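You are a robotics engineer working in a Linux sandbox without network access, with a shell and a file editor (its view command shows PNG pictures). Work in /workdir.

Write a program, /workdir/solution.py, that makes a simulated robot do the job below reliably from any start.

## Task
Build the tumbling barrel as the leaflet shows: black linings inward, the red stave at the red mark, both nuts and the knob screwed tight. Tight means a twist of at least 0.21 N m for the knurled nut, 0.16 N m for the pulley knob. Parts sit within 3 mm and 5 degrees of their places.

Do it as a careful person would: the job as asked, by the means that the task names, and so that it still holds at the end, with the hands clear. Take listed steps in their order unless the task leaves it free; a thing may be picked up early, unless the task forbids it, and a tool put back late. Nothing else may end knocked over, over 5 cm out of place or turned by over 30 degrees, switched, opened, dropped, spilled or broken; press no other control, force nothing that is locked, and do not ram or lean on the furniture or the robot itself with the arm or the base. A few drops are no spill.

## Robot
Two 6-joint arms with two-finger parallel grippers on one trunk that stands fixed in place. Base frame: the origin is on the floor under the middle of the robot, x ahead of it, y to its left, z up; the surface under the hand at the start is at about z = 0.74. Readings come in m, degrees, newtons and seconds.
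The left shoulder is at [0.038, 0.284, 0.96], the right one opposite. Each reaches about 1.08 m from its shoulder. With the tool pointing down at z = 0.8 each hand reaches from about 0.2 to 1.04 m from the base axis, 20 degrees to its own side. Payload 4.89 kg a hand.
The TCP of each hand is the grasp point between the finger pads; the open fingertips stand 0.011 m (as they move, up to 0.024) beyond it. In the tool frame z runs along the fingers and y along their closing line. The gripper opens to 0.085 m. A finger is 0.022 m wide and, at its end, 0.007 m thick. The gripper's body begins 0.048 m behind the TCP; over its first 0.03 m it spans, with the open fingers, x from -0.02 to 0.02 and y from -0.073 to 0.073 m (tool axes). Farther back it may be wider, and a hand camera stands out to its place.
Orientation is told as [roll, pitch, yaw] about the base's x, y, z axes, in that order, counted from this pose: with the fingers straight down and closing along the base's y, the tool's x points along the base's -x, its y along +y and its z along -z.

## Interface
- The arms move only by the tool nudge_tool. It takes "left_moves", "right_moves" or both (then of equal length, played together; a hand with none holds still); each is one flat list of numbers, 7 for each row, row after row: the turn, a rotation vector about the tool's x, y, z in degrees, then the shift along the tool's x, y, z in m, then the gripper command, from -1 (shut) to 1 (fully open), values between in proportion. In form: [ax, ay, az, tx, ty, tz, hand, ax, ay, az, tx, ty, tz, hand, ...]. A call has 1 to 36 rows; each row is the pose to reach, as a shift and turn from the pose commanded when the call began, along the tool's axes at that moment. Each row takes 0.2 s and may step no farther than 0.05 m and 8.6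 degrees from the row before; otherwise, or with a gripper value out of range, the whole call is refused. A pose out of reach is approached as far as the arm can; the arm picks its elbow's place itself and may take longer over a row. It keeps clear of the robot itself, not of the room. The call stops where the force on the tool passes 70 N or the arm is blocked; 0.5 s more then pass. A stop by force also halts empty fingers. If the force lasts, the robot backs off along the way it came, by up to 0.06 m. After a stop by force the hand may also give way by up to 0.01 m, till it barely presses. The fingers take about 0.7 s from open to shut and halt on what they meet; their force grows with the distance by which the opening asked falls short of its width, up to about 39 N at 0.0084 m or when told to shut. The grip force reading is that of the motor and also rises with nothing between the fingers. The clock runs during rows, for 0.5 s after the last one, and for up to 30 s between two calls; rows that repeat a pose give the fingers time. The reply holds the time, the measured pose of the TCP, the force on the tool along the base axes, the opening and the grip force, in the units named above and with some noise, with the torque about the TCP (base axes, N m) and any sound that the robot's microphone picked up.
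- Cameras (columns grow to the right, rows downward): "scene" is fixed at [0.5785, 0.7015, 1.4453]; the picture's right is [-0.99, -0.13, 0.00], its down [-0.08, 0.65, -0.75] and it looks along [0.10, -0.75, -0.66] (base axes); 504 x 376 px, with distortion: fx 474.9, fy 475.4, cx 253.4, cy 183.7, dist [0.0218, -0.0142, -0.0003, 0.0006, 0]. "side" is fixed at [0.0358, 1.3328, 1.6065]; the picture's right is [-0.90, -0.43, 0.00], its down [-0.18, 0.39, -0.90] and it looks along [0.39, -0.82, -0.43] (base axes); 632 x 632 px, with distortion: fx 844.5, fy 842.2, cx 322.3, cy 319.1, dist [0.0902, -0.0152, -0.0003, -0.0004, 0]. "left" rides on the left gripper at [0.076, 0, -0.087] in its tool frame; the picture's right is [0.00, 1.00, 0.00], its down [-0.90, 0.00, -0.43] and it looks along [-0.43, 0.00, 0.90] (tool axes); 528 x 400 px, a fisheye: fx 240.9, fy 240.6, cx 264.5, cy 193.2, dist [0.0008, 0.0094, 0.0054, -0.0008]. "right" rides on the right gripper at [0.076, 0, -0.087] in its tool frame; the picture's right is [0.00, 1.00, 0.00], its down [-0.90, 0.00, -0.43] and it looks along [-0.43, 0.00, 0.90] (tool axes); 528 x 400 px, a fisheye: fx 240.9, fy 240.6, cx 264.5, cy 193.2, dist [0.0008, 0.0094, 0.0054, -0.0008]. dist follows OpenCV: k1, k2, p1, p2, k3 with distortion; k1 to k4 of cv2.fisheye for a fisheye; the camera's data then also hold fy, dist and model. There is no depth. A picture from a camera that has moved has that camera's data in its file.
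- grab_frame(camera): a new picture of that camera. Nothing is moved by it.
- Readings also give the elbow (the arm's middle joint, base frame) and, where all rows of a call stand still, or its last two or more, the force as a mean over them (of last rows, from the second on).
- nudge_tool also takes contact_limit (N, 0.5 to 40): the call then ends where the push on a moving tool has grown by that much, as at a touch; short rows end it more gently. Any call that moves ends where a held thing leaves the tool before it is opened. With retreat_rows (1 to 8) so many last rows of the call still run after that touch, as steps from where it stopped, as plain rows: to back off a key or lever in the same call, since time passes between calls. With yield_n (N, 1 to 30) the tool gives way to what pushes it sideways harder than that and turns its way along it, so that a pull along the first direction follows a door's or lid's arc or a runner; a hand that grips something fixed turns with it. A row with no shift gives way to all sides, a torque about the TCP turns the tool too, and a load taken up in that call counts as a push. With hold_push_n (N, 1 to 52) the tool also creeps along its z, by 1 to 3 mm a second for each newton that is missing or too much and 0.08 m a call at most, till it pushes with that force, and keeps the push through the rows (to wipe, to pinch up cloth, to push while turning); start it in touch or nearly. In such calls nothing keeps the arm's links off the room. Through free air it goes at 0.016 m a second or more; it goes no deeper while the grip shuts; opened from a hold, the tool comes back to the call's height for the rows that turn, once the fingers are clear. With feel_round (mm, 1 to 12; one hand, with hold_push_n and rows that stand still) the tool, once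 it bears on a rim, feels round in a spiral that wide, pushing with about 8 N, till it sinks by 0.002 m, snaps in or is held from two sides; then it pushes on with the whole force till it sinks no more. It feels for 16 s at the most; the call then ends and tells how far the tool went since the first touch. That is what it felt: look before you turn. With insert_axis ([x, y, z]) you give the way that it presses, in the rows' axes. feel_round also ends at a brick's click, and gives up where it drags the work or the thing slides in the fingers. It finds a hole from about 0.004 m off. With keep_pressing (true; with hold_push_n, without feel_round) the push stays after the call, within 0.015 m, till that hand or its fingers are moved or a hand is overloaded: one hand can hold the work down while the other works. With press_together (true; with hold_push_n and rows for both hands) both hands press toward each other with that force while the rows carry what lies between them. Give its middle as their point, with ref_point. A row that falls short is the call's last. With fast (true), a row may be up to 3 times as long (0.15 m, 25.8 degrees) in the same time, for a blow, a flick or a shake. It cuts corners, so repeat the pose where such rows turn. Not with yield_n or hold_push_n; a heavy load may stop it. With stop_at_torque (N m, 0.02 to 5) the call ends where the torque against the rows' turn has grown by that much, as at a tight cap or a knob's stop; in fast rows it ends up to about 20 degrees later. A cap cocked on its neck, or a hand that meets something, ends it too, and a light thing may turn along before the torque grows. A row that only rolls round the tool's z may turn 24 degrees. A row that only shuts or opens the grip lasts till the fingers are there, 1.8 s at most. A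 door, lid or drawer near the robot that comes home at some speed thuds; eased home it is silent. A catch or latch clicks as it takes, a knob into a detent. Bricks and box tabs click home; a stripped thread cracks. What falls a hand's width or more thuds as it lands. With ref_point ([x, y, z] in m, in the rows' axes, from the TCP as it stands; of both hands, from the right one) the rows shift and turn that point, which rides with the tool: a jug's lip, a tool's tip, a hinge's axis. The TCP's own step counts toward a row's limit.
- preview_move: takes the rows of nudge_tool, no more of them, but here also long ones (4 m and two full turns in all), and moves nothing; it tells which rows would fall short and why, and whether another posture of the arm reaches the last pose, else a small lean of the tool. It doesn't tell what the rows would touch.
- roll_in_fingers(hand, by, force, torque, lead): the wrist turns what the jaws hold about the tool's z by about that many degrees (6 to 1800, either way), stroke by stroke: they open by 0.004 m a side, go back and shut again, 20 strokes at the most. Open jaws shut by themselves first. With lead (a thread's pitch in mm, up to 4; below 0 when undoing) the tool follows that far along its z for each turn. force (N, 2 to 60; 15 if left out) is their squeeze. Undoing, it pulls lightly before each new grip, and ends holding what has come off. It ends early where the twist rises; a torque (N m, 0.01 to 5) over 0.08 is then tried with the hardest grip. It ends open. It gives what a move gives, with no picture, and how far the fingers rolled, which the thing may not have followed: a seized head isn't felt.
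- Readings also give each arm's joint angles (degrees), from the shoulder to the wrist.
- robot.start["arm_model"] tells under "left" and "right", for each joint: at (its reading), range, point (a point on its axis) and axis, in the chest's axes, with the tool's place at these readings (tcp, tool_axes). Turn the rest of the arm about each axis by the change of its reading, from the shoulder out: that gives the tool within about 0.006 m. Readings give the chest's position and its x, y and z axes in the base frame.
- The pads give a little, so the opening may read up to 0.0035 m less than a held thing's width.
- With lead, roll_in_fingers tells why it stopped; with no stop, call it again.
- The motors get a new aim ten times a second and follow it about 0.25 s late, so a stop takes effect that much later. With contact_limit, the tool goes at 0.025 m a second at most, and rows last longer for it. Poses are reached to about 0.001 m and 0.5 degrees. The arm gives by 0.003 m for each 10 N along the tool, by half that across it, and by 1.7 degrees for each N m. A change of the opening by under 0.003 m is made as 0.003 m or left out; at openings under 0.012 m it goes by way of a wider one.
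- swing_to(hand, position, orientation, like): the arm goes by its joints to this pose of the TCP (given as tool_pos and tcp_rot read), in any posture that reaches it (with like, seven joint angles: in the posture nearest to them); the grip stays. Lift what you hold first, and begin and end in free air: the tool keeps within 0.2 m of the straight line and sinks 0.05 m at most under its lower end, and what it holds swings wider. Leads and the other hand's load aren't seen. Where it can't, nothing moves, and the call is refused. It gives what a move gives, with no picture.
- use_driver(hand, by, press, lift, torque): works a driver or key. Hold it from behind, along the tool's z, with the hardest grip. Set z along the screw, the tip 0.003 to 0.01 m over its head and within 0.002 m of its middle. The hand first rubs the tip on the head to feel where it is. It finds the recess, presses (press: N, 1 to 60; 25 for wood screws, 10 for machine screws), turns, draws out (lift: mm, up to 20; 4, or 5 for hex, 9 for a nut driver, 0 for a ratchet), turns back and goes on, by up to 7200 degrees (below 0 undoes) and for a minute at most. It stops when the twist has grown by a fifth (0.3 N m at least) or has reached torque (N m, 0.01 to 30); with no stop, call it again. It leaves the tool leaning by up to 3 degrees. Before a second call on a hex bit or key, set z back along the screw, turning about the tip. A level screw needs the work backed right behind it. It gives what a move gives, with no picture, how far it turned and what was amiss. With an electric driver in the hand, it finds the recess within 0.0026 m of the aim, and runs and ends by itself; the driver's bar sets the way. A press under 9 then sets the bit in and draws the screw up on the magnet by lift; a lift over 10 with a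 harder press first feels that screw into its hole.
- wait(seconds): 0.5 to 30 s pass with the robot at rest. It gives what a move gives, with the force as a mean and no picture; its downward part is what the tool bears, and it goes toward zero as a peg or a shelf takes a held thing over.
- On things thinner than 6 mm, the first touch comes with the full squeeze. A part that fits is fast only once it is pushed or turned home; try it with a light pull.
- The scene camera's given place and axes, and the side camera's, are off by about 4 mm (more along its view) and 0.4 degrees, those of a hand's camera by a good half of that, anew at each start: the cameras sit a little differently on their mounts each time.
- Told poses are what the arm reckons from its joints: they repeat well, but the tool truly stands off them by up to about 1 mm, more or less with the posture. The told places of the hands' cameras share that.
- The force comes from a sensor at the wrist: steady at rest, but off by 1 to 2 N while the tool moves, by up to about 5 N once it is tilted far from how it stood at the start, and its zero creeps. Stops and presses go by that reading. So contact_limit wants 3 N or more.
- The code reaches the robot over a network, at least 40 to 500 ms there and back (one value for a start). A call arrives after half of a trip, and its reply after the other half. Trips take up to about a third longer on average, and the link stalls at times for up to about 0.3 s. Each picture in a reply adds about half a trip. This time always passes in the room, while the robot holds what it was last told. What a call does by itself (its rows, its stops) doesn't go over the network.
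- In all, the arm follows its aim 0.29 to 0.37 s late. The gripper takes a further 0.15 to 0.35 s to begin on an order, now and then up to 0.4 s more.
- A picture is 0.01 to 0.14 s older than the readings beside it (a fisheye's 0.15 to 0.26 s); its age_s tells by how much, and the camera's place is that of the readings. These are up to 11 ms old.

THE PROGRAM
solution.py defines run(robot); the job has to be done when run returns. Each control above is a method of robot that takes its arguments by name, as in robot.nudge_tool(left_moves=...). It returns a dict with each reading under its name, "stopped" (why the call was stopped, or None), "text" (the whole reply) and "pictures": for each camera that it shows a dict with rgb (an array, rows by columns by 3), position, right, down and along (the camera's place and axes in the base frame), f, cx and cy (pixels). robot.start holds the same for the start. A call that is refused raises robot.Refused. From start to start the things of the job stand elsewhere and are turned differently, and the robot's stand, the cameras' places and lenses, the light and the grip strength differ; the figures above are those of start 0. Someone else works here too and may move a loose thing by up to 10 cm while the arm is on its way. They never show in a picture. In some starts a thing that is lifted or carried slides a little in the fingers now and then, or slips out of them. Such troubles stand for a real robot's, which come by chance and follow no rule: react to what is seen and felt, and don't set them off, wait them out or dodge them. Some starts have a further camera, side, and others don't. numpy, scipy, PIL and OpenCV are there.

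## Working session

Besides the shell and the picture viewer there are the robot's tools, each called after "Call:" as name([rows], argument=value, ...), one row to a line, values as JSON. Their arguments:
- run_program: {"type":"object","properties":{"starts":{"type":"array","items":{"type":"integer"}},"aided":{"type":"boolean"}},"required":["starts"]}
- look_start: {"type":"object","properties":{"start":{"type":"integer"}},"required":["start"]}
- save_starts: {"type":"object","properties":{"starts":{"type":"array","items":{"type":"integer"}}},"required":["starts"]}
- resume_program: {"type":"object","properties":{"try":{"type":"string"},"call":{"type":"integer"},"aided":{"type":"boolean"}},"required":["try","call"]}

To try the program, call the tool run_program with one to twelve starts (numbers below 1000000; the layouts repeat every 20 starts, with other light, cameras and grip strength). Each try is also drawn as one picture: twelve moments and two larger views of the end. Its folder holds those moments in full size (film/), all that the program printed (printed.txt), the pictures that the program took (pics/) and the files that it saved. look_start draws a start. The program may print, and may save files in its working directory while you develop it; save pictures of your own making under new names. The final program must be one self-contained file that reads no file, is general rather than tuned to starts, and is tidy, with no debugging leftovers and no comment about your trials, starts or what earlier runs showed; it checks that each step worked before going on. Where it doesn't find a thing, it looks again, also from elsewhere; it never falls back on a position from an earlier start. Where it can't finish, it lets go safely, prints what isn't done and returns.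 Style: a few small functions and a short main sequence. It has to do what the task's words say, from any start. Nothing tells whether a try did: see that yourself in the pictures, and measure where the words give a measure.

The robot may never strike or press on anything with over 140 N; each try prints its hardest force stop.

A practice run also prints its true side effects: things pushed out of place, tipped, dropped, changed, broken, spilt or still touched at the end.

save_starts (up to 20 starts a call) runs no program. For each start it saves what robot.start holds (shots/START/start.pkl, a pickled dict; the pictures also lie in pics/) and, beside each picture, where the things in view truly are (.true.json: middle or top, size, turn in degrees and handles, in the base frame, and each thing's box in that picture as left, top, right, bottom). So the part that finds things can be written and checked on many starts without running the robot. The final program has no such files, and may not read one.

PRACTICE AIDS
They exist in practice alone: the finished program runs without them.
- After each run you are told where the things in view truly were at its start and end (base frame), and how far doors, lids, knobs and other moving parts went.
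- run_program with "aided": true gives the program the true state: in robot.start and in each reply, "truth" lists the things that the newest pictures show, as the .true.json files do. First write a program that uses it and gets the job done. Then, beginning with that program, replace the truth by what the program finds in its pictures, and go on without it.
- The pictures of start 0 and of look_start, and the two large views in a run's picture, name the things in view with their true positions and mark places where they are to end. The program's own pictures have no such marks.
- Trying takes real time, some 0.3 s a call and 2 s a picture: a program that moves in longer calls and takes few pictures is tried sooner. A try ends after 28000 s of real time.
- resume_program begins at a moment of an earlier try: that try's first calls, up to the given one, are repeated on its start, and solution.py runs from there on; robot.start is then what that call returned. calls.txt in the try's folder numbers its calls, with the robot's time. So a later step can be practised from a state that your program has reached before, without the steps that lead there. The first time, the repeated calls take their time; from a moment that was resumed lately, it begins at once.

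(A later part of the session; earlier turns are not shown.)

```bash
cd /workdir && cat dev/p3_models.py && sed -n 1,230p dev/p4_find.py
```

```text
# ---------------------------------------------------------------- the parts

# Heights over the table.
RACK_FLOOR, GROOVE_FLOOR, FOOT_TOP, ROD_TOP, SHAFT_TOP = 0.006, 0.012, 0.03, 0.168, 0.196
PLATE_SEAT, SPACER_SEAT, NUT_SEAT, PULLEY_SEAT, KNOB_SEAT = 0.124, 0.142, 0.1505, 0.166, 0.182
MARK, ROD_SPAN, STAVE_RING, SOCKET_SPAN = -67.5, 0.085, 0.0629, 0.03
PITCH, THREAD = 0.00125, 0.0075
RACK_BASE = (0, 0.0215), (0.094, 0.0995)
STAVE_SLOTS = [(u, v) for u in (-0.075, -0.025, 0.025, 0.075) for v in (-0.04, 0.04)]
BAR_SLOTS = [(-0.04, 0.105), (0.04, 0.105)]


def octagon(apothem):
    return [apothem / np.cos(np.pi / 8) * heading(a) for a in range(0, 360, 45)]


def disc(radius, height, colour, count=32):
    """The outline of an upright cylinder."""
    return np.vstack([circle(radius, height, colour, count, shows=-1), circle(radius, 0, colour, count, shows=1)])


def post(section, length, chamfer):
    """The corners of an upright prism with chamfered ends, standing on its origin."""
    section = np.array(section)
    end = section - chamfer * np.sign(section)
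    rings = (0, end), (chamfer, section), (length - chamfer, section), (length, end)
    return np.array([[*corner, z] for z, ring in rings for corner in ring])


def outline(kind):
    """The edges of a post's faces, each to be seen only from in front of its face."""
    corners = kind.corners
    low, high = np.split(corners[4:12], 2)
    low, high = low - 0.5 * corners[4, 2] * UP[:3], high + 0.5 * corners[4, 2] * UP[:3]
    faces = [high, low[::-1]] + [np.array([low[i - 1], high[i - 1], high[i], low[i]]) for i in range(4)]
    if kind is STAVE:
        faces[4] = LINING
    rows = []
    for face in faces:
        normal = np.cross(face[1] - face[0], face[2] - face[1])
        normal *= np.sign(normal @ (face[0] - corners.mean(0))) / np.linalg.norm(normal)
        for a, b in zip(face, np.roll(face, 1, 0)):
            rows += [[*row[:9], *normal] for row in edge(a, b, ANY, 2 + int(np.linalg.norm(b - a) / 0.02), margin=0.2)]
    return np.array(rows)


def corners_of(kind, pose):
    """The corners of a convex solid that covers a thing."""
    return to_world(pose, kind.corners if isinstance(kind, Post) else post(octagon(kind.radius), kind.height + 0.001, 0))


def hue(colours):
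    """How much redder than the table, how much bluer, and how bright."""
    return np.log(colours[..., 0] / colours[..., 1]), np.log(colours[..., 2] / colours[..., 1]), colours[..., 1]


def is_table(red, blue, light):
    return (np.hypot(red, blue) < 0.07) & (light > 0.4)


def is_wood(red, blue, light):
    return (red - blue > 0.18) & (light > 0.25)


def is_red(red, blue, light):
    return (red > 0.5) & (red + blue > 0.3)


# A part's pose is that of the middle of its underside. It looks the same after a turn by its
# period, and is gripped across its width, above the height of its shoulder. For one that does not
# stand right, raised is what it becomes by the quarter turn that brings its x axis up.
Part = namedtuple("Part", "name radius height coloured edges period width shoulder raised", defaults=(0, 0, None))
Post = namedtuple("Post", "name radius height corners edges period width raised", defaults=(None,))

FOOT = Part("foot", 0.1, 0.03, is_wood, np.vstack([
    polygon(octagon(0.0571), 0.03, BRIGHT, 8), polygon(octagon(0.0687), 0.03, -BRIGHT, 8),
    *[polygon(rectangle((x, 0), 0.0065), 0.03, -BRIGHT, 3, margin=0.3) for x in (-SOCKET_SPAN, SOCKET_SPAN)],
    polygon(rectangle(0.0833 * heading(MARK), (0.009, 0.016), MARK), 0.03, RED, 4, margin=0.25),
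    circle(0.1, 0.03, WARM, 64, shows=-1)]), 360)
ROD_TIPS = np.vstack([circle(0.003, ROD_TOP - 0.001, -WARM, 12, middle=(x, 0)) for x in (-ROD_SPAN, ROD_SPAN)])
PLATE = Part("top plate", 0.1, 0.018, is_wood, np.vstack([
    circle(0.1, 0.018, WARM, 64, shows=-1), circle(0.0253, 0.018, -WARM, 24, shows=1),
    *[circle(0.00465, 0.018, -BRIGHT, 16, middle=(x, 0)) for x in (-ROD_SPAN, ROD_SPAN)]]), 180, 0.03, 0.023)
RACK = Part("stave holder", 0.095, 0.022, lambda red, blue, light: (blue - red > 0.25) & (light < 0.9),
            polygon(rectangle(*RACK_BASE), 0.022, BLUE, 12, shows=-1), 360)
SPACER = Part("spacer", 0.0104, 0.008, lambda red, blue, light: blue - red > 0.45,
              disc(0.0107, 0.008, 0.7 * BLUE - 0.5 * BRIGHT), 5, 0.0215)
NUT = Part("nut", 0.0133, 0.013, lambda red, blue, light: (red - blue > 0.12) & (light > 0.15) | (light > 1.35),
           np.vstack([disc(0.0133, 0.013, ANY), circle(0.0049, 0.013, -BRIGHT, 16, shows=1)]), 5, 0.0275)
PULLEY = Part("pulley", 0.0275, 0.016, lambda red, blue, light: (blue - red > 0.08) & (blue - red < 0.5) & (light > 0.3),
              np.vstack([circle(0.0279, 0.016, -WARM, 48, shows=-1),
                         polygon(rectangle((0, 0), 0.0065), 0.016, -BRIGHT, 8)]), 90, 0.056)
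KNOB = Part("knob", 0.016, 0.018, lambda red, blue, light: (light < 0.4) & (abs(blue - red - 0.15) < 0.3),
            disc(0.0154, 0.018, -BRIGHT), 5, 0.0335)
STAVE = Post("stave", 0.028, 0.12,
             post([(-0.005, -0.02725), (0.005, -0.02325), (0.005, 0.02325), (-0.005, 0.02725)], 0.12, 0.0015),
             polygon(rectangle((0, 0), (0.005, 0.025)), 0.119, WARM, 3), 360, 0.01)
LINING = np.array([(0.005, y, z) for y, z in rectangle((0, 0.065), (0.0225, 0.045))])
BAR = Post("lifter bar", 0.009, 0.108, post(rectangle((0, 0), 0.006), 0.108, 0.001),
           polygon(rectangle((0, 0), 0.006), 0.108, BRIGHT, 2, margin=0.3), 180, 0.012)


def rims(part):
    """Points just inside both rims of a round part."""
    return np.vstack([circle(0.45 * part.width, z, ANY, 20) for z in (0.0007, part.height - 0.0007)])[:, :3]


def on_its_rim(part):
    """A round part as it lies on its rim, with its top toward x."""
    period = 360 if part is KNOB or part is NUT else 180
    return part._replace(height=part.width, period=period, shoulder=part.radius - 0.01, raised=part)


def end_for_end(kind, pose):
    return compose(pose, pose_at((0, 0), kind.height, 0, (180, 0)))


def as_fallen(kind, pose):
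    """A post that does not stand right as a part, and that part's pose. If it lies, its top is toward x."""
    gripped = kind._replace(width=0.054 if kind is STAVE else kind.width)
    lying = Part(kind.name, 0.06, kind.width, None, None, kind.period, gripped.width, 0, gripped)
    if lean_of(pose) > 140:
        return lying._replace(height=kind.height, period=180, shoulder=0.088, raised=lying), end_for_end(kind, pose)
    sides = [compose(pose, kind.height / 2 * UP + yaw * YAW) for yaw in range(0, 360, kind.period // 2)]
    under = compose(max(sides, key=lambda side: spin(side)[2, 0]), pose_at((-kind.width / 2, 0), 0, 0, (0, 90)))
    return lying, under + 180 * YAW


UPTURNED_KNOB = KNOB._replace(edges=np.vstack([disc(0.0163, 0.018, -BRIGHT), circle(0.0047, 0.018, -BRIGHT, 16)]),
                              raised=on_its_rim(KNOB))


# ---------------------------------------------------------------- finding things

MAP_LOW, MAP_HIGH, CELL = np.array([0.25, -0.85]), np.array([1.25, 0.6]), 0.0025
PARKING = {"left": (0.35, 0.45), "right": (0.35, -0.35)}
LOOKOUTS = {"left": [(0.6, 0.22), (0.84, 0.2)], "right": [(0.55, -0.33), (0.84, -0.33), (0.8, -0.05), (0.55, 0.0)]}
Block = namedtuple("Block", "pose radius height half", defaults=((0, 0),))


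def share(mask, inner, outer):
    """For each cell of a map, the share of a ring round it that lies in the mask."""
    steps = np.arange(-int(outer / CELL), int(outer / CELL) + 1) * CELL
    distance = np.hypot(*np.meshgrid(steps, steps))
    ring = ((distance >= inner) & (distance <= outer)).astype(np.float32)
    return cv2.filter2D(mask.astype(np.float32), -1, ring / ring.sum(), borderType=cv2.BORDER_CONSTANT)


def spots(views, part):
    """Where a patch of the part's colour and size lies on the table: (score, pose), best first."""
    found = []
    for view in views:
        places, colours, seen = view.from_above(MAP_LOW, MAP_HIGH, TABLE + 0.7 * part.height, CELL)
        inside, around = part.coloured(*hue(colours)) & seen, is_table(*hue(colours)) & seen
        rim = part.radius + 0.003 + 0.3 * part.height
        score = share(inside, 0.4 * part.radius, 0.9 * part.radius) * share(around, rim, rim + 0.008 + 0.1 * rim)
        score = cv2.GaussianBlur(score, (0, 0), 0.1 * part.radius / CELL)
        score /= 1 + 2 * apart(places, view.camera()[0]) ** 2
        for cell in zip(*np.nonzero((score > 0.08) & (score == ndimage.maximum_filter(score, 15)))):
            found.append((score[cell], pose_at(places[cell], TABLE)))
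    kept = []
    for score, pose in sorted(found, key=lambda spot: -spot[0]):
        if all(apart(pose, other) > 1.5 * part.radius for _, other in kept):
            kept.append((score, pose))
    return kept


def find_large(views, part, edges, span, least, taken=()):
    """The pose at which the model fits best, of the free places where the part's colour shows; or None."""
    places = [pose for _, pose in spots(views, part) if all(apart(pose, other) > 0.15 for other in taken)]
    fits = [search([min(views, key=lambda view: apart(view.camera()[0], pose))], edges, pose,
                   range(0, part.period, 5), span, free=(0, 1, 2)) for pose in places[:3]]
    pose, match = max(fits, key=lambda found: found[1], default=(None, 0))
    return pose_at(pose, TABLE, pose[5]) if match > least else None


def turned_to_mark(views, foot):
    """Of the eight turns at which the foot's groove looks the same, the one that has the red mark in its place."""
    mark = [(*(radius * heading(MARK + angle)), FOOT_TOP) for radius in (0.08, 0.087) for angle in (-6, 0, 6)]

    def redness(pose):
        samples = [view.sample(view.project(to_world(pose, mark))) for view in views]
        return sum(np.sum(is_red(*hue(colours)) & seen) for colours, seen in samples)

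    return max((foot + 45 * eighth * YAW for eighth in range(8)), key=redness)


def coloured_share(views, part, points):
    """The share of these points, as far as they are in view, that have the part's colour."""
    samples = [view.sample(view.project(points)) for view in views]
    coloured = sum(np.sum(part.coloured(*hue(colours)) & seen, -1) for colours, seen in samples)
    return coloured / np.maximum(sum(seen.sum(-1) for _, seen in samples), points.shape[-2] / 2)


def find_flat(views, part, pose, span, step, free=(0, 1)):
    """The kind and pose of a round part that lies flat about this pose, and by how much it passes as such."""
    found = []
    for kind in (KNOB, UPTURNED_KNOB) if part is KNOB else (part,):
        at, match = search(views, kind.edges, pose, range(0, kind.period, 5), span, step, free)
        found.append((at, min(match + 0.15 * (part is KNOB) - 0.6, coloured_share(views, part, to_world(at, rims(part))) - 0.15)))
    pose, margin = max(found, key=lambda option: option[1])
    hole, face = (sum(view.sample(view.project(to_world(pose, circle(radius, part.height, ANY, 12)[:, :3])))[0].mean()
                      for view in views) for radius in (0.0015, 0.009))
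    return UPTURNED_KNOB if part is KNOB and hole < 0.6 * face else part, pose, margin


def find_lying(views, part, pose, span, step):
    """The pose at which a round part on its rim best covers its colour about this pose, and how well."""
    offsets = np.arange(-span, span + step / 2, step)
    shifts = np.stack(np.meshgrid(offsets, offsets, [0.0]), -1).reshape(-1, 1, 3)
    points, yaws = to_world(pose_at((-part.height / 2, 0), part.width / 2, 0, (0, 90)), rims(part)), np.arange(-90, 90, 7.5)
    scores = np.array([coloured_share(views, part, to_world(pose + yaw * YAW, points) + shifts) for yaw in yaws])
    smooth = ndimage.gaussian_filter(scores.reshape(len(yaws), len(offsets), -1), 0.8, mode=("wrap", "constant", "constant"))
    i, j = np.unravel_index(smooth.argmax(), scores.shape)
    return pose + pose_at(shifts[j, 0], 0, yaws[i]), scores[i, j]


def square_turn(view, pose):
    """By how much the pulley's square hole is turned from this pose, told by the slopes of brightness round it."""
    points = np.insert(np.mgrid[-25:26, -25:26].transpose(1, 2, 0) * 0.0004, 2, PULLEY.height, -1)
    light = view.sample(view.project(to_world(pose, points)))[0].mean(-1)
    along, across = np.gradient(ndimage.gaussian_filter(light, 1))
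    return np.angle(np.sum((along ** 2 + across ** 2) * np.exp(4j * np.arctan2(across, along))), deg=True) / 4


def gap_to(block, points):
    local = (points - block.pose[:3]) @ spin(block.pose)
    aside = np.linalg.norm(np.maximum(np.abs(local[..., :2]) - block.half, 0), axis=-1) - block.radius
    return np.hypot(np.maximum(aside, 0), np.maximum(local[..., 2] - block.height, 0))


class Bench:
    """What is known of the table and of the things on it."""

    def __init__(self):
        self.foot, self.rack, self.stray, self.last_held = None, None, None, np.zeros(6)
        self.stock = [(BAR, pose_at(slot, RACK_FLOOR)) for slot in BAR_SLOTS]
        self.stock += [(STAVE, pose_at(slot, RACK_FLOOR)) for slot in STAVE_SLOTS]
        self.wanted = [PLATE, SPACER, SPACER, NUT, NUT, PULLEY, KNOB]
        self.loose, self.built, self.tried, self.attempt = [], [], [], 0
        self.ever_bare, self.to_tall = False, np.ones((1, 1))

    def has(self, seat):
        return any(taken is seat for _, taken in self.built)

    def rack_edges(self):
        return np.vstack([RACK.edges] + [shifted(kind.edges, slot) for kind, slot in self.stock])

    def barrel_edges(self):
        """The foot's edges; once the top plate is on, its own and those of the topmost parts on it."""
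        parts = [(kind, seat) for kind, seat in self.built if isinstance(kind, Part)]
        edges = np.zeros((0, 12)) if parts else np.vstack([FOOT.edges, ROD_TIPS]) if self.built else FOOT.edges
        for kind, seat in parts:
            edges = np.vstack([edges[apart(edges, seat) > kind.radius + 0.001], shifted(kind.edges, seat)])
        return edges

    def things(self):
        """The kind and pose of the foot and of all that belongs on it."""
        things = [(kind, compose(self.rack, slot)) for kind, slot in self.stock] + self.loose + [(FOOT, self.foot)]
        return things + [(kind, compose(self.foot, seat)) for kind, seat in self.built]

    def posts(self):
        """The corners of each stave and bar that may hide something, as long as the top plate is not on."""
        return [corners_of(*thing) for thing in self.things() if isinstance(thing[0], Post) and PLATE in self.wanted]

    def blocks(self, but=None):
        """Simple solids that cover the known things."""
        things = self.things()
        blocks = [Block(pose, kind.radius, kind.height) if isinstance(kind, Part)
                  else Block(pose, 0, kind.height, kind.corners.max(0)[:2]) for kind, pose in things if pose is not but]
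        blocks += [Block(pose, 0.026, 0.072) for kind, pose in things if pose is not but and kind is PLATE]
        blocks += [Block(compose(self.foot, pose_at((x, 0), 0)), 0.005, ROD_TOP) for x in (-ROD_SPAN, ROD_SPAN)]
        return blocks + [self.rack_block()]

    def rack_block(self):
        return Block(compose(self.rack, pose_at(RACK_BASE[0], 0)), 0, RACK.height, RACK_BASE[1])

    def room(self, points, but=None, over=0):
        """How far each point is from the nearest thing that reaches higher than this over the table."""
        cells = np.moveaxis((points[..., :2] - MAP_LOW) / CELL, -1, 0)
        to_tall = ndimage.map_coordinates(self.to_tall, cells, order=0, mode="nearest")
        blocks = [block for block in self.blocks(but) if block.pose[2] + block.height > TABLE + over + 0.001]
        return np.min([to_tall] + [gap_to(block, points) for block in blocks], 0)

    def ground(self, places, radius):
        """The height of the highest thing within this radius of each place."""
        points = np.insert(places[..., :2], 2, TABLE, -1)
        return np.max([(block.pose[2] + block.height - TABLE) * (gap_to(block, points) < radius)
                       for block in self.blocks()], 0)

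    def read_large(self, views):
        """Finds the foot and the stave holder, if they are not known yet. Returns whether both are."""
        if self.foot is None:
            foot = find_large(views, FOOT, FOOT.edges, 0.012, 0.5)
            self.foot = None if foot is None else turned_to_mark(views, foot)
        if self.rack is None:
            self.rack = find_large(views, RACK, self.rack_edges(), 0.088, 0.33)
        return self.foot is not None and self.rack is not None

    def lacks(self, part):
        return sum(kind is part for kind, _ in self.loose) < sum(kind is part for kind in self.wanted)

    def read_loose(self, views):
        """Finds the parts that still lie on the table. Each place goes to the part that suits it best."""
        plate = find_large(views, PLATE, PLATE.edges, 0.012, 0.38, [self.foot]) if PLATE in self.wanted else None
        self.loose = [] if plate is None else [(PLATE, plate)]
        barrel = FOOT._replace(height=FOOT_TOP if PLATE in self.wanted else NUT_SEAT)
        beside = [view.without([corners_of(barrel, self.foot)]) for view in views]
        found = [(score * 0.7 ** sum(apart(pose, place) < 0.015 for place in self.tried), part, pose)
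                 for part in (SPACER, NUT, PULLEY, KNOB) if self.lacks(part) for score, pose in spots(beside, part)
                 if score > 0.35 and apart(pose, self.foot) > 0.1 and self.room(pose[None, :3], over=np.inf) > 0
                 and gap_to(self.rack_block(), pose[:3]) > 0]
        for _, part, pose in sorted(found, key=lambda spot: -spot[0]):
            if self.lacks(part) and all(apart(pose, other) > max(kind.radius, part.radius) for kind, other in self.loose):
                self.loose.append((part, pose))

    def read_on_top(self, views, part, seat_height):
        """Looks for a part that has fallen on the top plate or over its seat."""
        known = [corners_of(kind, pose) for kind, pose in self.things() if isinstance(kind, Part) and kind.radius < 0.03]
        views = [view.without(known) for view in views]
        _, pose, margin = max((find_flat(views, part, self.foot + height * UP, 0.1, 0.003, (0, 1, 2, 3, 4))
                               for height in (SPACER_SEAT, seat_height)), key=lambda found: found[2])
        if margin > 0 and pose[2] > TABLE + PLATE_SEAT:
            self.loose.append((part, pose if lean_of(pose) > 6 else pose_at(pose, pose[2], pose[5])))

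    def read_table(self, views):
        """Finds the table's front and right edges, and where tall things such as the leaflet stand."""
        maps = [view.from_above(MAP_LOW, MAP_HIGH, TABLE, CELL) for view in views]
        bare = np.any([is_table(*hue(colours)) & seen for _, colours, seen in maps], 0)
        labels, _ = ndimage.label(ndimage.binary_opening(bare, iterations=3))
        self.ever_bare |= labels == np.bincount(labels[labels > 0]).argmax()
        self.front, self.wall = MAP_LOW + CELL * np.array([np.argmax(self.ever_bare.sum(k) > 80) for k in (1, 0)])
        points = np.insert(maps[0][0], 2, TABLE, -1)
        unknown = ~self.ever_bare & (points[..., 0] > self.front)
        unknown &= np.min([gap_to(block, points) for block in self.blocks()], 0) > 0.015
        self.to_tall = CELL * ndimage.distance_transform_edt(ndimage.distance_transform_edt(unknown) * CELL < 0.02) - 0.02


def park(arm):
    """Takes the hand to its own side, higher than the other arm's wrist ever comes."""
    arm.travel(pose_at(PARKING[arm.side], 1.45), 1.06)


def overview(arm, again=0):
    """Views of the table from above; from other places each time that it is taken again."""
    views, yaw = [], (0, 70, -70, 140)[again % 4]
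    for x, y in LOOKOUTS[arm.side]:
        arm.travel(arm.within_reach(pose_at((x, y + 0.07 * (again % 4) * arm.inward), 1.06, yaw)), 1.06)
        views.append(look(arm))
    return views


def survey(left, right, bench):
    """Finds everything on the table."""
    for again in range(3):
        views = overview(left, again)
        park(left)
        views += overview(right, again)
        if bench.read_large(views):
            bench.read_loose(views)
```

```bash
cd /workdir && sed -n 230,445p dev/p4_find.py; cat mk.sh from.sh lg.sh ed.py; ls dev
```

```text
            bench.read_loose(views)
            bench.read_table(views)
            right.wall = bench.wall
            return
        park(right)
    raise Trouble("the barrel's foot or the stave holder is not to be seen")


def look_over(arm, bench, again=0):
    views = overview(arm, again)
    bench.read_loose(views)
    bench.read_table(views)


def place_of(arm, bench, part):
    """Where such a part lies, any on the barrel first; the table is looked over again while none is known."""
    for again in range(4):
        known = [pose for kind, pose in bench.loose if kind is part]
        if known:
            return min(known, key=lambda pose: apart(pose, arm.base) - 10 * pose[2])
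        look_over(arm, bench, again)
    raise Trouble(f"the {part.name} is not to be seen")


def carried_solids(arm):
    """The corners of what the hand holds."""
    return [] if arm.load is None else [corners_of(arm.load[0], compose(arm.pose, arm.load[1]))]


def measure_barrel(arm, bench, calibrate=False):
    """Updates the barrel's pose from three views, and returns them. Calibrating also measures the camera's mount."""
    if calibrate:
        arm.opening = 0.085
    for _ in range(3):
        views, middle = [], bearing(bench.foot[:3] - arm.base)
        for turned, z, ahead in ((-85, 0.94, 0.03), (0, 1.02, -0.06), (85, 0.94, 0.03)):
            z, ahead = (z, ahead) if calibrate else (1.05, -0.04)
            arm.travel(arm.within_reach(pose_at(bench.foot[:2] + ahead * heading(middle + turned), z, middle + turned)), z)
            views.append(look(arm).without(carried_solids(arm)))
        pose, match = fit([view.without(bench.posts()) for view in views], bench.barrel_edges(), bench.foot,
                          reaches=(14, 9, 5, 3, 1.5, 1.5) if calibrate else (5, 3, 1.5), calibrate=calibrate)
        if match > (0.6 if calibrate else 0.4) and apart(pose, bench.foot) < 0.02:
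            bench.foot = pose
            return views
        bench.foot, _ = search(views, bench.barrel_edges(), bench.foot, range(-20, 21, 5), 0.12)
    raise Trouble("the barrel is not to be seen")


def barrel_has_moved(bench, view, slack=0.0018):
    pose, match = fit([view.without(carried_solids(view.arm) + bench.posts())], bench.barrel_edges(), bench.foot)
    return match < 0.3 or apart(pose, bench.foot) > slack or abs(pose[5] - bench.foot[5]) > 1400 * slack


def measure_rack(arm, bench):
    """Looks down at the stave holder and updates its pose."""
    for again in range(4):
        yaw = (0, 0, 90, -90)[again]
        arm.travel(arm.within_reach(pose_at(bench.rack[:2] + 0.05 * heading(yaw), 1.02, yaw)))
        view = look(arm)
        pose, match = fit([view], bench.rack_edges(), bench.rack, reaches=(6, 4, 2.5, 1.5))
        if match > 0.43:
            bench.rack = pose
            return
        pose, match = search([view], bench.rack_edges(), bench.rack, range(-45, 46, 5), 0.12)
        if match > 0.33:
            bench.rack = pose
    raise Trouble("the stave holder is not to be seen")


def read_staves(arm, bench):
    """Looks at the staves from one side. Puts the red one first and notes which way each black lining faces."""
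    arm.travel(arm.within_reach(arm.easiest(compose(bench.rack, pose_at((-0.1, 0), 0.28)))))
    view = look(arm)

    def colour(slot, x, z):
        points = to_world(compose(bench.rack, slot), [(x, y, z) for y in np.linspace(-0.015, 0.015, 7)])
        return hue(np.median(view.sample(view.project(points))[0], 0))

    slots = sorted((pose_at(slot, RACK_FLOOR) for slot in STAVE_SLOTS), key=lambda slot: -colour(slot, 0, 0.12)[0])
    slots[1:] = sorted(slots[1:], key=lambda slot: apart(compose(bench.rack, slot), bench.foot))
    if not is_red(*colour(slots[0], 0, 0.12)):
        raise Trouble("the red stave is not to be seen")
    faces = [colour(slot, -0.005, 0.1) for slot in slots]
    bench.stock[2:] = [(STAVE, slot + 180 * YAW * (red - blue < 0.3)) for slot, (red, blue, _) in zip(slots, faces)]


def has_slid(view):
    """Whether the held part has moved in the fingers."""
    part, held = view.arm.load
    edges = circle(0.0279, PULLEY.height, ANY, 48, shows=-1) if part is PULLEY else part.edges
    return abs(fit([view.from_hand()], edges, held, (0,), (7, 3, 1.5))[0][0] - held[0]) > 0.0023


def slide_of_post(view):
    """How far the held post has slid along the fingers: its ends must show as edges, its top as plain."""
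    kind, held = view.arm.load
    view, rings = view.from_hand(), to_world(held, kind.corners).reshape(4, 4, 3)
    shifts = np.mgrid[-4:5, 0:1, -64:7].reshape(3, -1).T * (0.0004, 0, 0.0005)

    def strength(ring, side, inward=0):
        ends = sorted(rings[ring] + (inward, 0, 0), key=lambda corner: side * corner[0])[:2]
        pixels = view.project(np.linspace(*ends, 9)[2:-2] + shifts[:, None])
        step = np.linalg.norm(np.log(view.sample(pixels + (0, 1))[0] / view.sample(pixels - (0, 1))[0]).mean(1), axis=1)
        return step / (step + 0.2)

    score = 0.7 * strength(0, 1) + 0.4 * strength(2, 1) + 0.6 * strength(3, 1) + strength(3, -1)
    score -= np.max([strength(3, -1, -inward) for inward in np.arange(0.004, np.ptp(rings[..., 0]) - 0.004, 0.001)], 0)
    slide = shifts[np.argmax(score + 0.15 * (np.abs(shifts[:, 2]) < 0.0015)), 2]
    return slide * (slide < -0.0025)


def views_round(arm, place, again=0):
    """Views of a place from above and from four sides."""
    arm.opening, views = 0.085, []
    for turned, back in ((-135, 0.09), (-45, 0.09), (0, -0.06), (45, 0.09), (135, 0.09)):
        yaw = arm.swing(place) + turned + 20 * (0, 1, -1)[again % 3]
        arm.travel(arm.within_reach(pose_at(place[:2] - back * heading(yaw), 0.98, yaw)), 0.98)
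        views.append(look(arm))
    return views


def likeness(view, bench, kind):
    """How well each pixel suits a post's plain faces, and how well a stave's lining or a bar's shaded sides."""
    red, blue, light = hue(cv2.GaussianBlur(view.rgb, (0, 0), 0.7))
    if kind is STAVE:
        unexplained = view.without([corners_of(*thing) for thing in bench.things()]).clear
        suits = ((red - blue > 0.18) * (light > 0.1) * np.where(unexplained, 1, 0.55),
                 (red - blue < 0.3) & (light < np.where(blue - red < 0.27, 0.45, 0.3)))
    else:
        white = (blue - red > 0.04) & (blue - red < 0.25) & (light > 0.45)
        white &= cv2.blur(np.float32(white), (45, 45)) < 0.45
        suits = white & (light > 1), np.maximum(0.65 * white, 0.45 * is_table(red, blue, light))
    return cv2.GaussianBlur(np.float32((2 * np.dstack(suits) - 1) * view.clear[..., None]), (0, 0), 1.2)


def guess_post(views, bench, kind, near, tilt):
    """Poses with about this tilt at which a post covers most of its colours: random ones, improved by trial."""
    random, half = np.random.default_rng(0), np.ptp(kind.corners, axis=0) / 2
    normals = np.eye(3)[random.choice(3, 200, p=1 / half / np.sum(1 / half))] * random.choice([-1, 1], (200, 1))
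    points = np.where(normals, normals, random.uniform(-1, 1, (200, 3))) * half
    lined = (normals[:, 0] > 0) & np.all(np.abs(points[:, 1:]) < (0.021, 0.045), 1)
    maps = [likeness(view, bench, kind) for view in views]

    def cover(middles, turns, count):
        places, outward = middles[:, None] + points[:count] @ turns.swapaxes(1, 2), normals[:count] @ turns.swapaxes(1, 2)
        second = lined[:count] if kind is STAVE else outward[..., 2] < 0.6
        total = 0
        for view, suits in zip(views, maps):
            rays = view.camera()[0] - places
            size = np.maximum(np.sum(outward * rays, -1), 0) / np.linalg.norm(rays, axis=-1)
            found = cv2.remap(suits, np.float32(view.project(places)), None, cv2.INTER_LINEAR)
            total += np.mean(size * np.where(second, found[..., 1], found[..., 0]), 1)
        lowest = middles[:, 2] - np.abs(turns[:, 2]) @ half - TABLE
        astray = (middles[:, 0] < bench.front) | (bench.room(middles, over=np.inf) < 0.02)
        return total - astray - 100 * np.abs(lowest - np.clip(lowest, 0, FOOT_TOP))

    angles = random.uniform(0, 360, 15000), tilt * random.choice([-1, 1, -0.87, 0.87], 15000)
    turns = Rotation.from_euler("ZY", np.transpose(angles), degrees=True).as_matrix()
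    middles = np.insert(random.normal(near[:2], 0.02 + tilt / 1500, (15000, 2)), 2, TABLE + np.abs(turns[:, 2]) @ half, 1)
    middles[::2, 2] += bench.ground(middles[::2], 0.001)
    scores = cover(middles, turns, 40)
    for keep, spread in zip(np.linspace(100, 30, 16).astype(int), np.geomspace(1, 0.15, 16)):
        best = np.argsort(-scores)[:keep]
        change = random.normal(0, spread, (16, keep, 6)) * random.integers(0, 2, (16, keep, 6)) * (10, 10, 10, 10, 10, 20)
        change[:2] = [[0 * YAW], [180 * YAW]]
        middles = (middles[best] + change[..., :3] / 1000).reshape(-1, 3)
        turns = np.tile(turns[best], (16, 1, 1)) @ turn(change[..., 3:].reshape(-1, 3))
        scores = cover(middles, turns, 200)
        kept = scores.reshape(16, keep).argmax(0) * keep + np.arange(keep)
        middles, turns, scores = middles[kept], turns[kept], scores[kept]
    order = np.argsort(-scores)
    for rank, i in enumerate(order):
        if scores[i] > 0 and np.all(apart(middles[order[:rank]], middles[i]) > 0.015):
            axes = turns[i] @ turn([180 * (turns[i][2, 2] < 0), 0, 0])
            yield pose_of(middles[i] - half[2] * axes[:, 2], axes)


def foot_first(views, pose, near):
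    """A stave's pose, counted from the end with the wide bare margin, or else from the end nearer to its fall."""
    def doubt(pose):
        margin = to_world(pose, [(0.005, y, z) for y in (-0.012, 0, 0.012) for z in (0.013, 0.015, 0.017)])
        rays = np.array([view.camera()[0] - margin[4] for view in views])
        facing = np.maximum(rays @ spin(pose)[:, 0] / np.linalg.norm(rays, axis=1) - 0.2, 0)
        light = facing @ [view.sample(view.project(margin))[0].mean() for view in views]
        return np.linalg.norm(pose[:3] - near[:3]) - 10 * light

    return min(pose, end_for_end(STAVE, pose), key=doubt)


def laid_flat(views, kind, pose):
    """The best fit of a fallen post among the poses that lie flat on the table."""
    under = as_fallen(kind, pose)[1]
    lying = compose(inverse(under), pose)
    flat, match = fit(views, shifted(outline(kind), lying), pose_at(under, TABLE, under[5]), reaches=(6, 4, 2, 1.5))
    return compose(flat, lying), match + 0.2 * (match > 0.5)


def find_post(views, bench, kind, near):
    """The pose of a stave or bar that stands or lies about this place; None if it is not to be seen."""
    views = [view.without(bench.posts()) for view in views]
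    guesses = [pose for tilt in (0, 90) for pose in guess_post(views, bench, kind, near, tilt)]
    if kind is STAVE:
        guesses += [end_for_end(kind, pose) for pose in guesses]
    else:
        guesses += [pose + roll * YAW for pose in guesses for roll in (30, 60)]
    fits = [fit(views, outline(kind), pose, range(6), (4, 3, 2, 1.5, 1.5)) for pose in guesses]
    fits += [laid_flat(views, kind, pose) for pose, _ in fits if abs(lean_of(pose) - 90) < 15]
    pose, match = max(fits, key=lambda found: found[1], default=(None, 0))
    if match < 0.47:
        return None
    if kind is STAVE:
        pose = foot_first(views, pose, near)
    if lean_of(pose) < 3:
        pose = pose_at(to_world(pose, kind.height / 2 * UP[:3]), pose[2], pose[5])
    lowest = corners_of(kind, pose)[:, 2].min() - TABLE
    return pose - lowest * (lowest < 0.0045) * UP
#!/bin/bash
# mk.sh [resume_dir step] [stop_after]
cd /workdir
( cat dev/p[0-9]_*.py dev/dbg.py; echo "RESUME=(${1:+\"$1\"}${1:-None} ,${2:-0})" | sed 's/"\([^"]*\)"[^ ]* /"\1"/'; echo "STOP_AFTER=${3:-99}" ) > solution.py
tail -2 solution.py; python3 -m pyflakes solution.py 2>/dev/null | grep -v redefinition; python3 -c "import solution"
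if [ -n "$1" ]; then python3 -c "
import pickle;print('call',pickle.load(open('runs/$1/dev.pkl','rb'))['states'][$2]['calls'])"; fi
#!/bin/bash
# from.sh run step [k] [stop]: resume at the k-th views_round view of a step
cd /workdir; ./mk.sh $1 $2 ${4:-$2} >/dev/null
python3 - <<P
import pickle
R=pickle.load(open('runs/$1/dev.pkl','rb'))['views']
r=[r for r in R if r['who']=='views_round' and r['step'].split()[0]=='$2'][${3:-0}]
open('solution.py','a').write(open('dev/e16.py').read()+'VIEW=%d\n'%r['n']); print('call',r['call'])
P
#!/bin/bash
# lg.sh run first_step last_step
awk -v a=$2 -v b=$3 '/STEP/{s=$4} s>=a&&s<=b' /workdir/runs/$1/log.txt | grep -v "changed by as much" | sed 's/  */ /g;s/-0\.0\b/0/g;s/\b0\.0\b/0/g' | cut -c1-${4:-140}
def sub(f,old,new):
    f='/workdir/dev/'+{'1':'p1_core','2':'p2_see','3':'p3_models','4':'p4_find','5':'p5_hand','6':'p6_steps','d':'dbg'}[str(f)]+'.py'
    s=open(f).read(); assert s.count(old)==1,(f,old,s.count(old)); open(f,'w').write(s.replace(old,new))
def cut(f,a,b,new):
    f='/workdir/dev/'+{'1':'p1_core','2':'p2_see','3':'p3_models','4':'p4_find','5':'p5_hand','6':'p6_steps','d':'dbg'}[str(f)]+'.py'
    s=open(f).read(); i=s.index(a); j=s.index(b,i) if b else len(s); open(f,'w').write(s[:i]+new+s[j:])
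base0.py
dbg.py
e1.py
e10.py
e11.py
e12.py
e13.py
e14.py
e15.py
e16.py
e17.py
e18.py
e19.py
e2.py
e20.py
e21.py
e3.py
e4.py
e5.py
e6.py
e7.py
e8.py
e9.py
p1_core.py
p2_see.py
p3_models.py
p4_find.py
p5_hand.py
p6_steps.py
```

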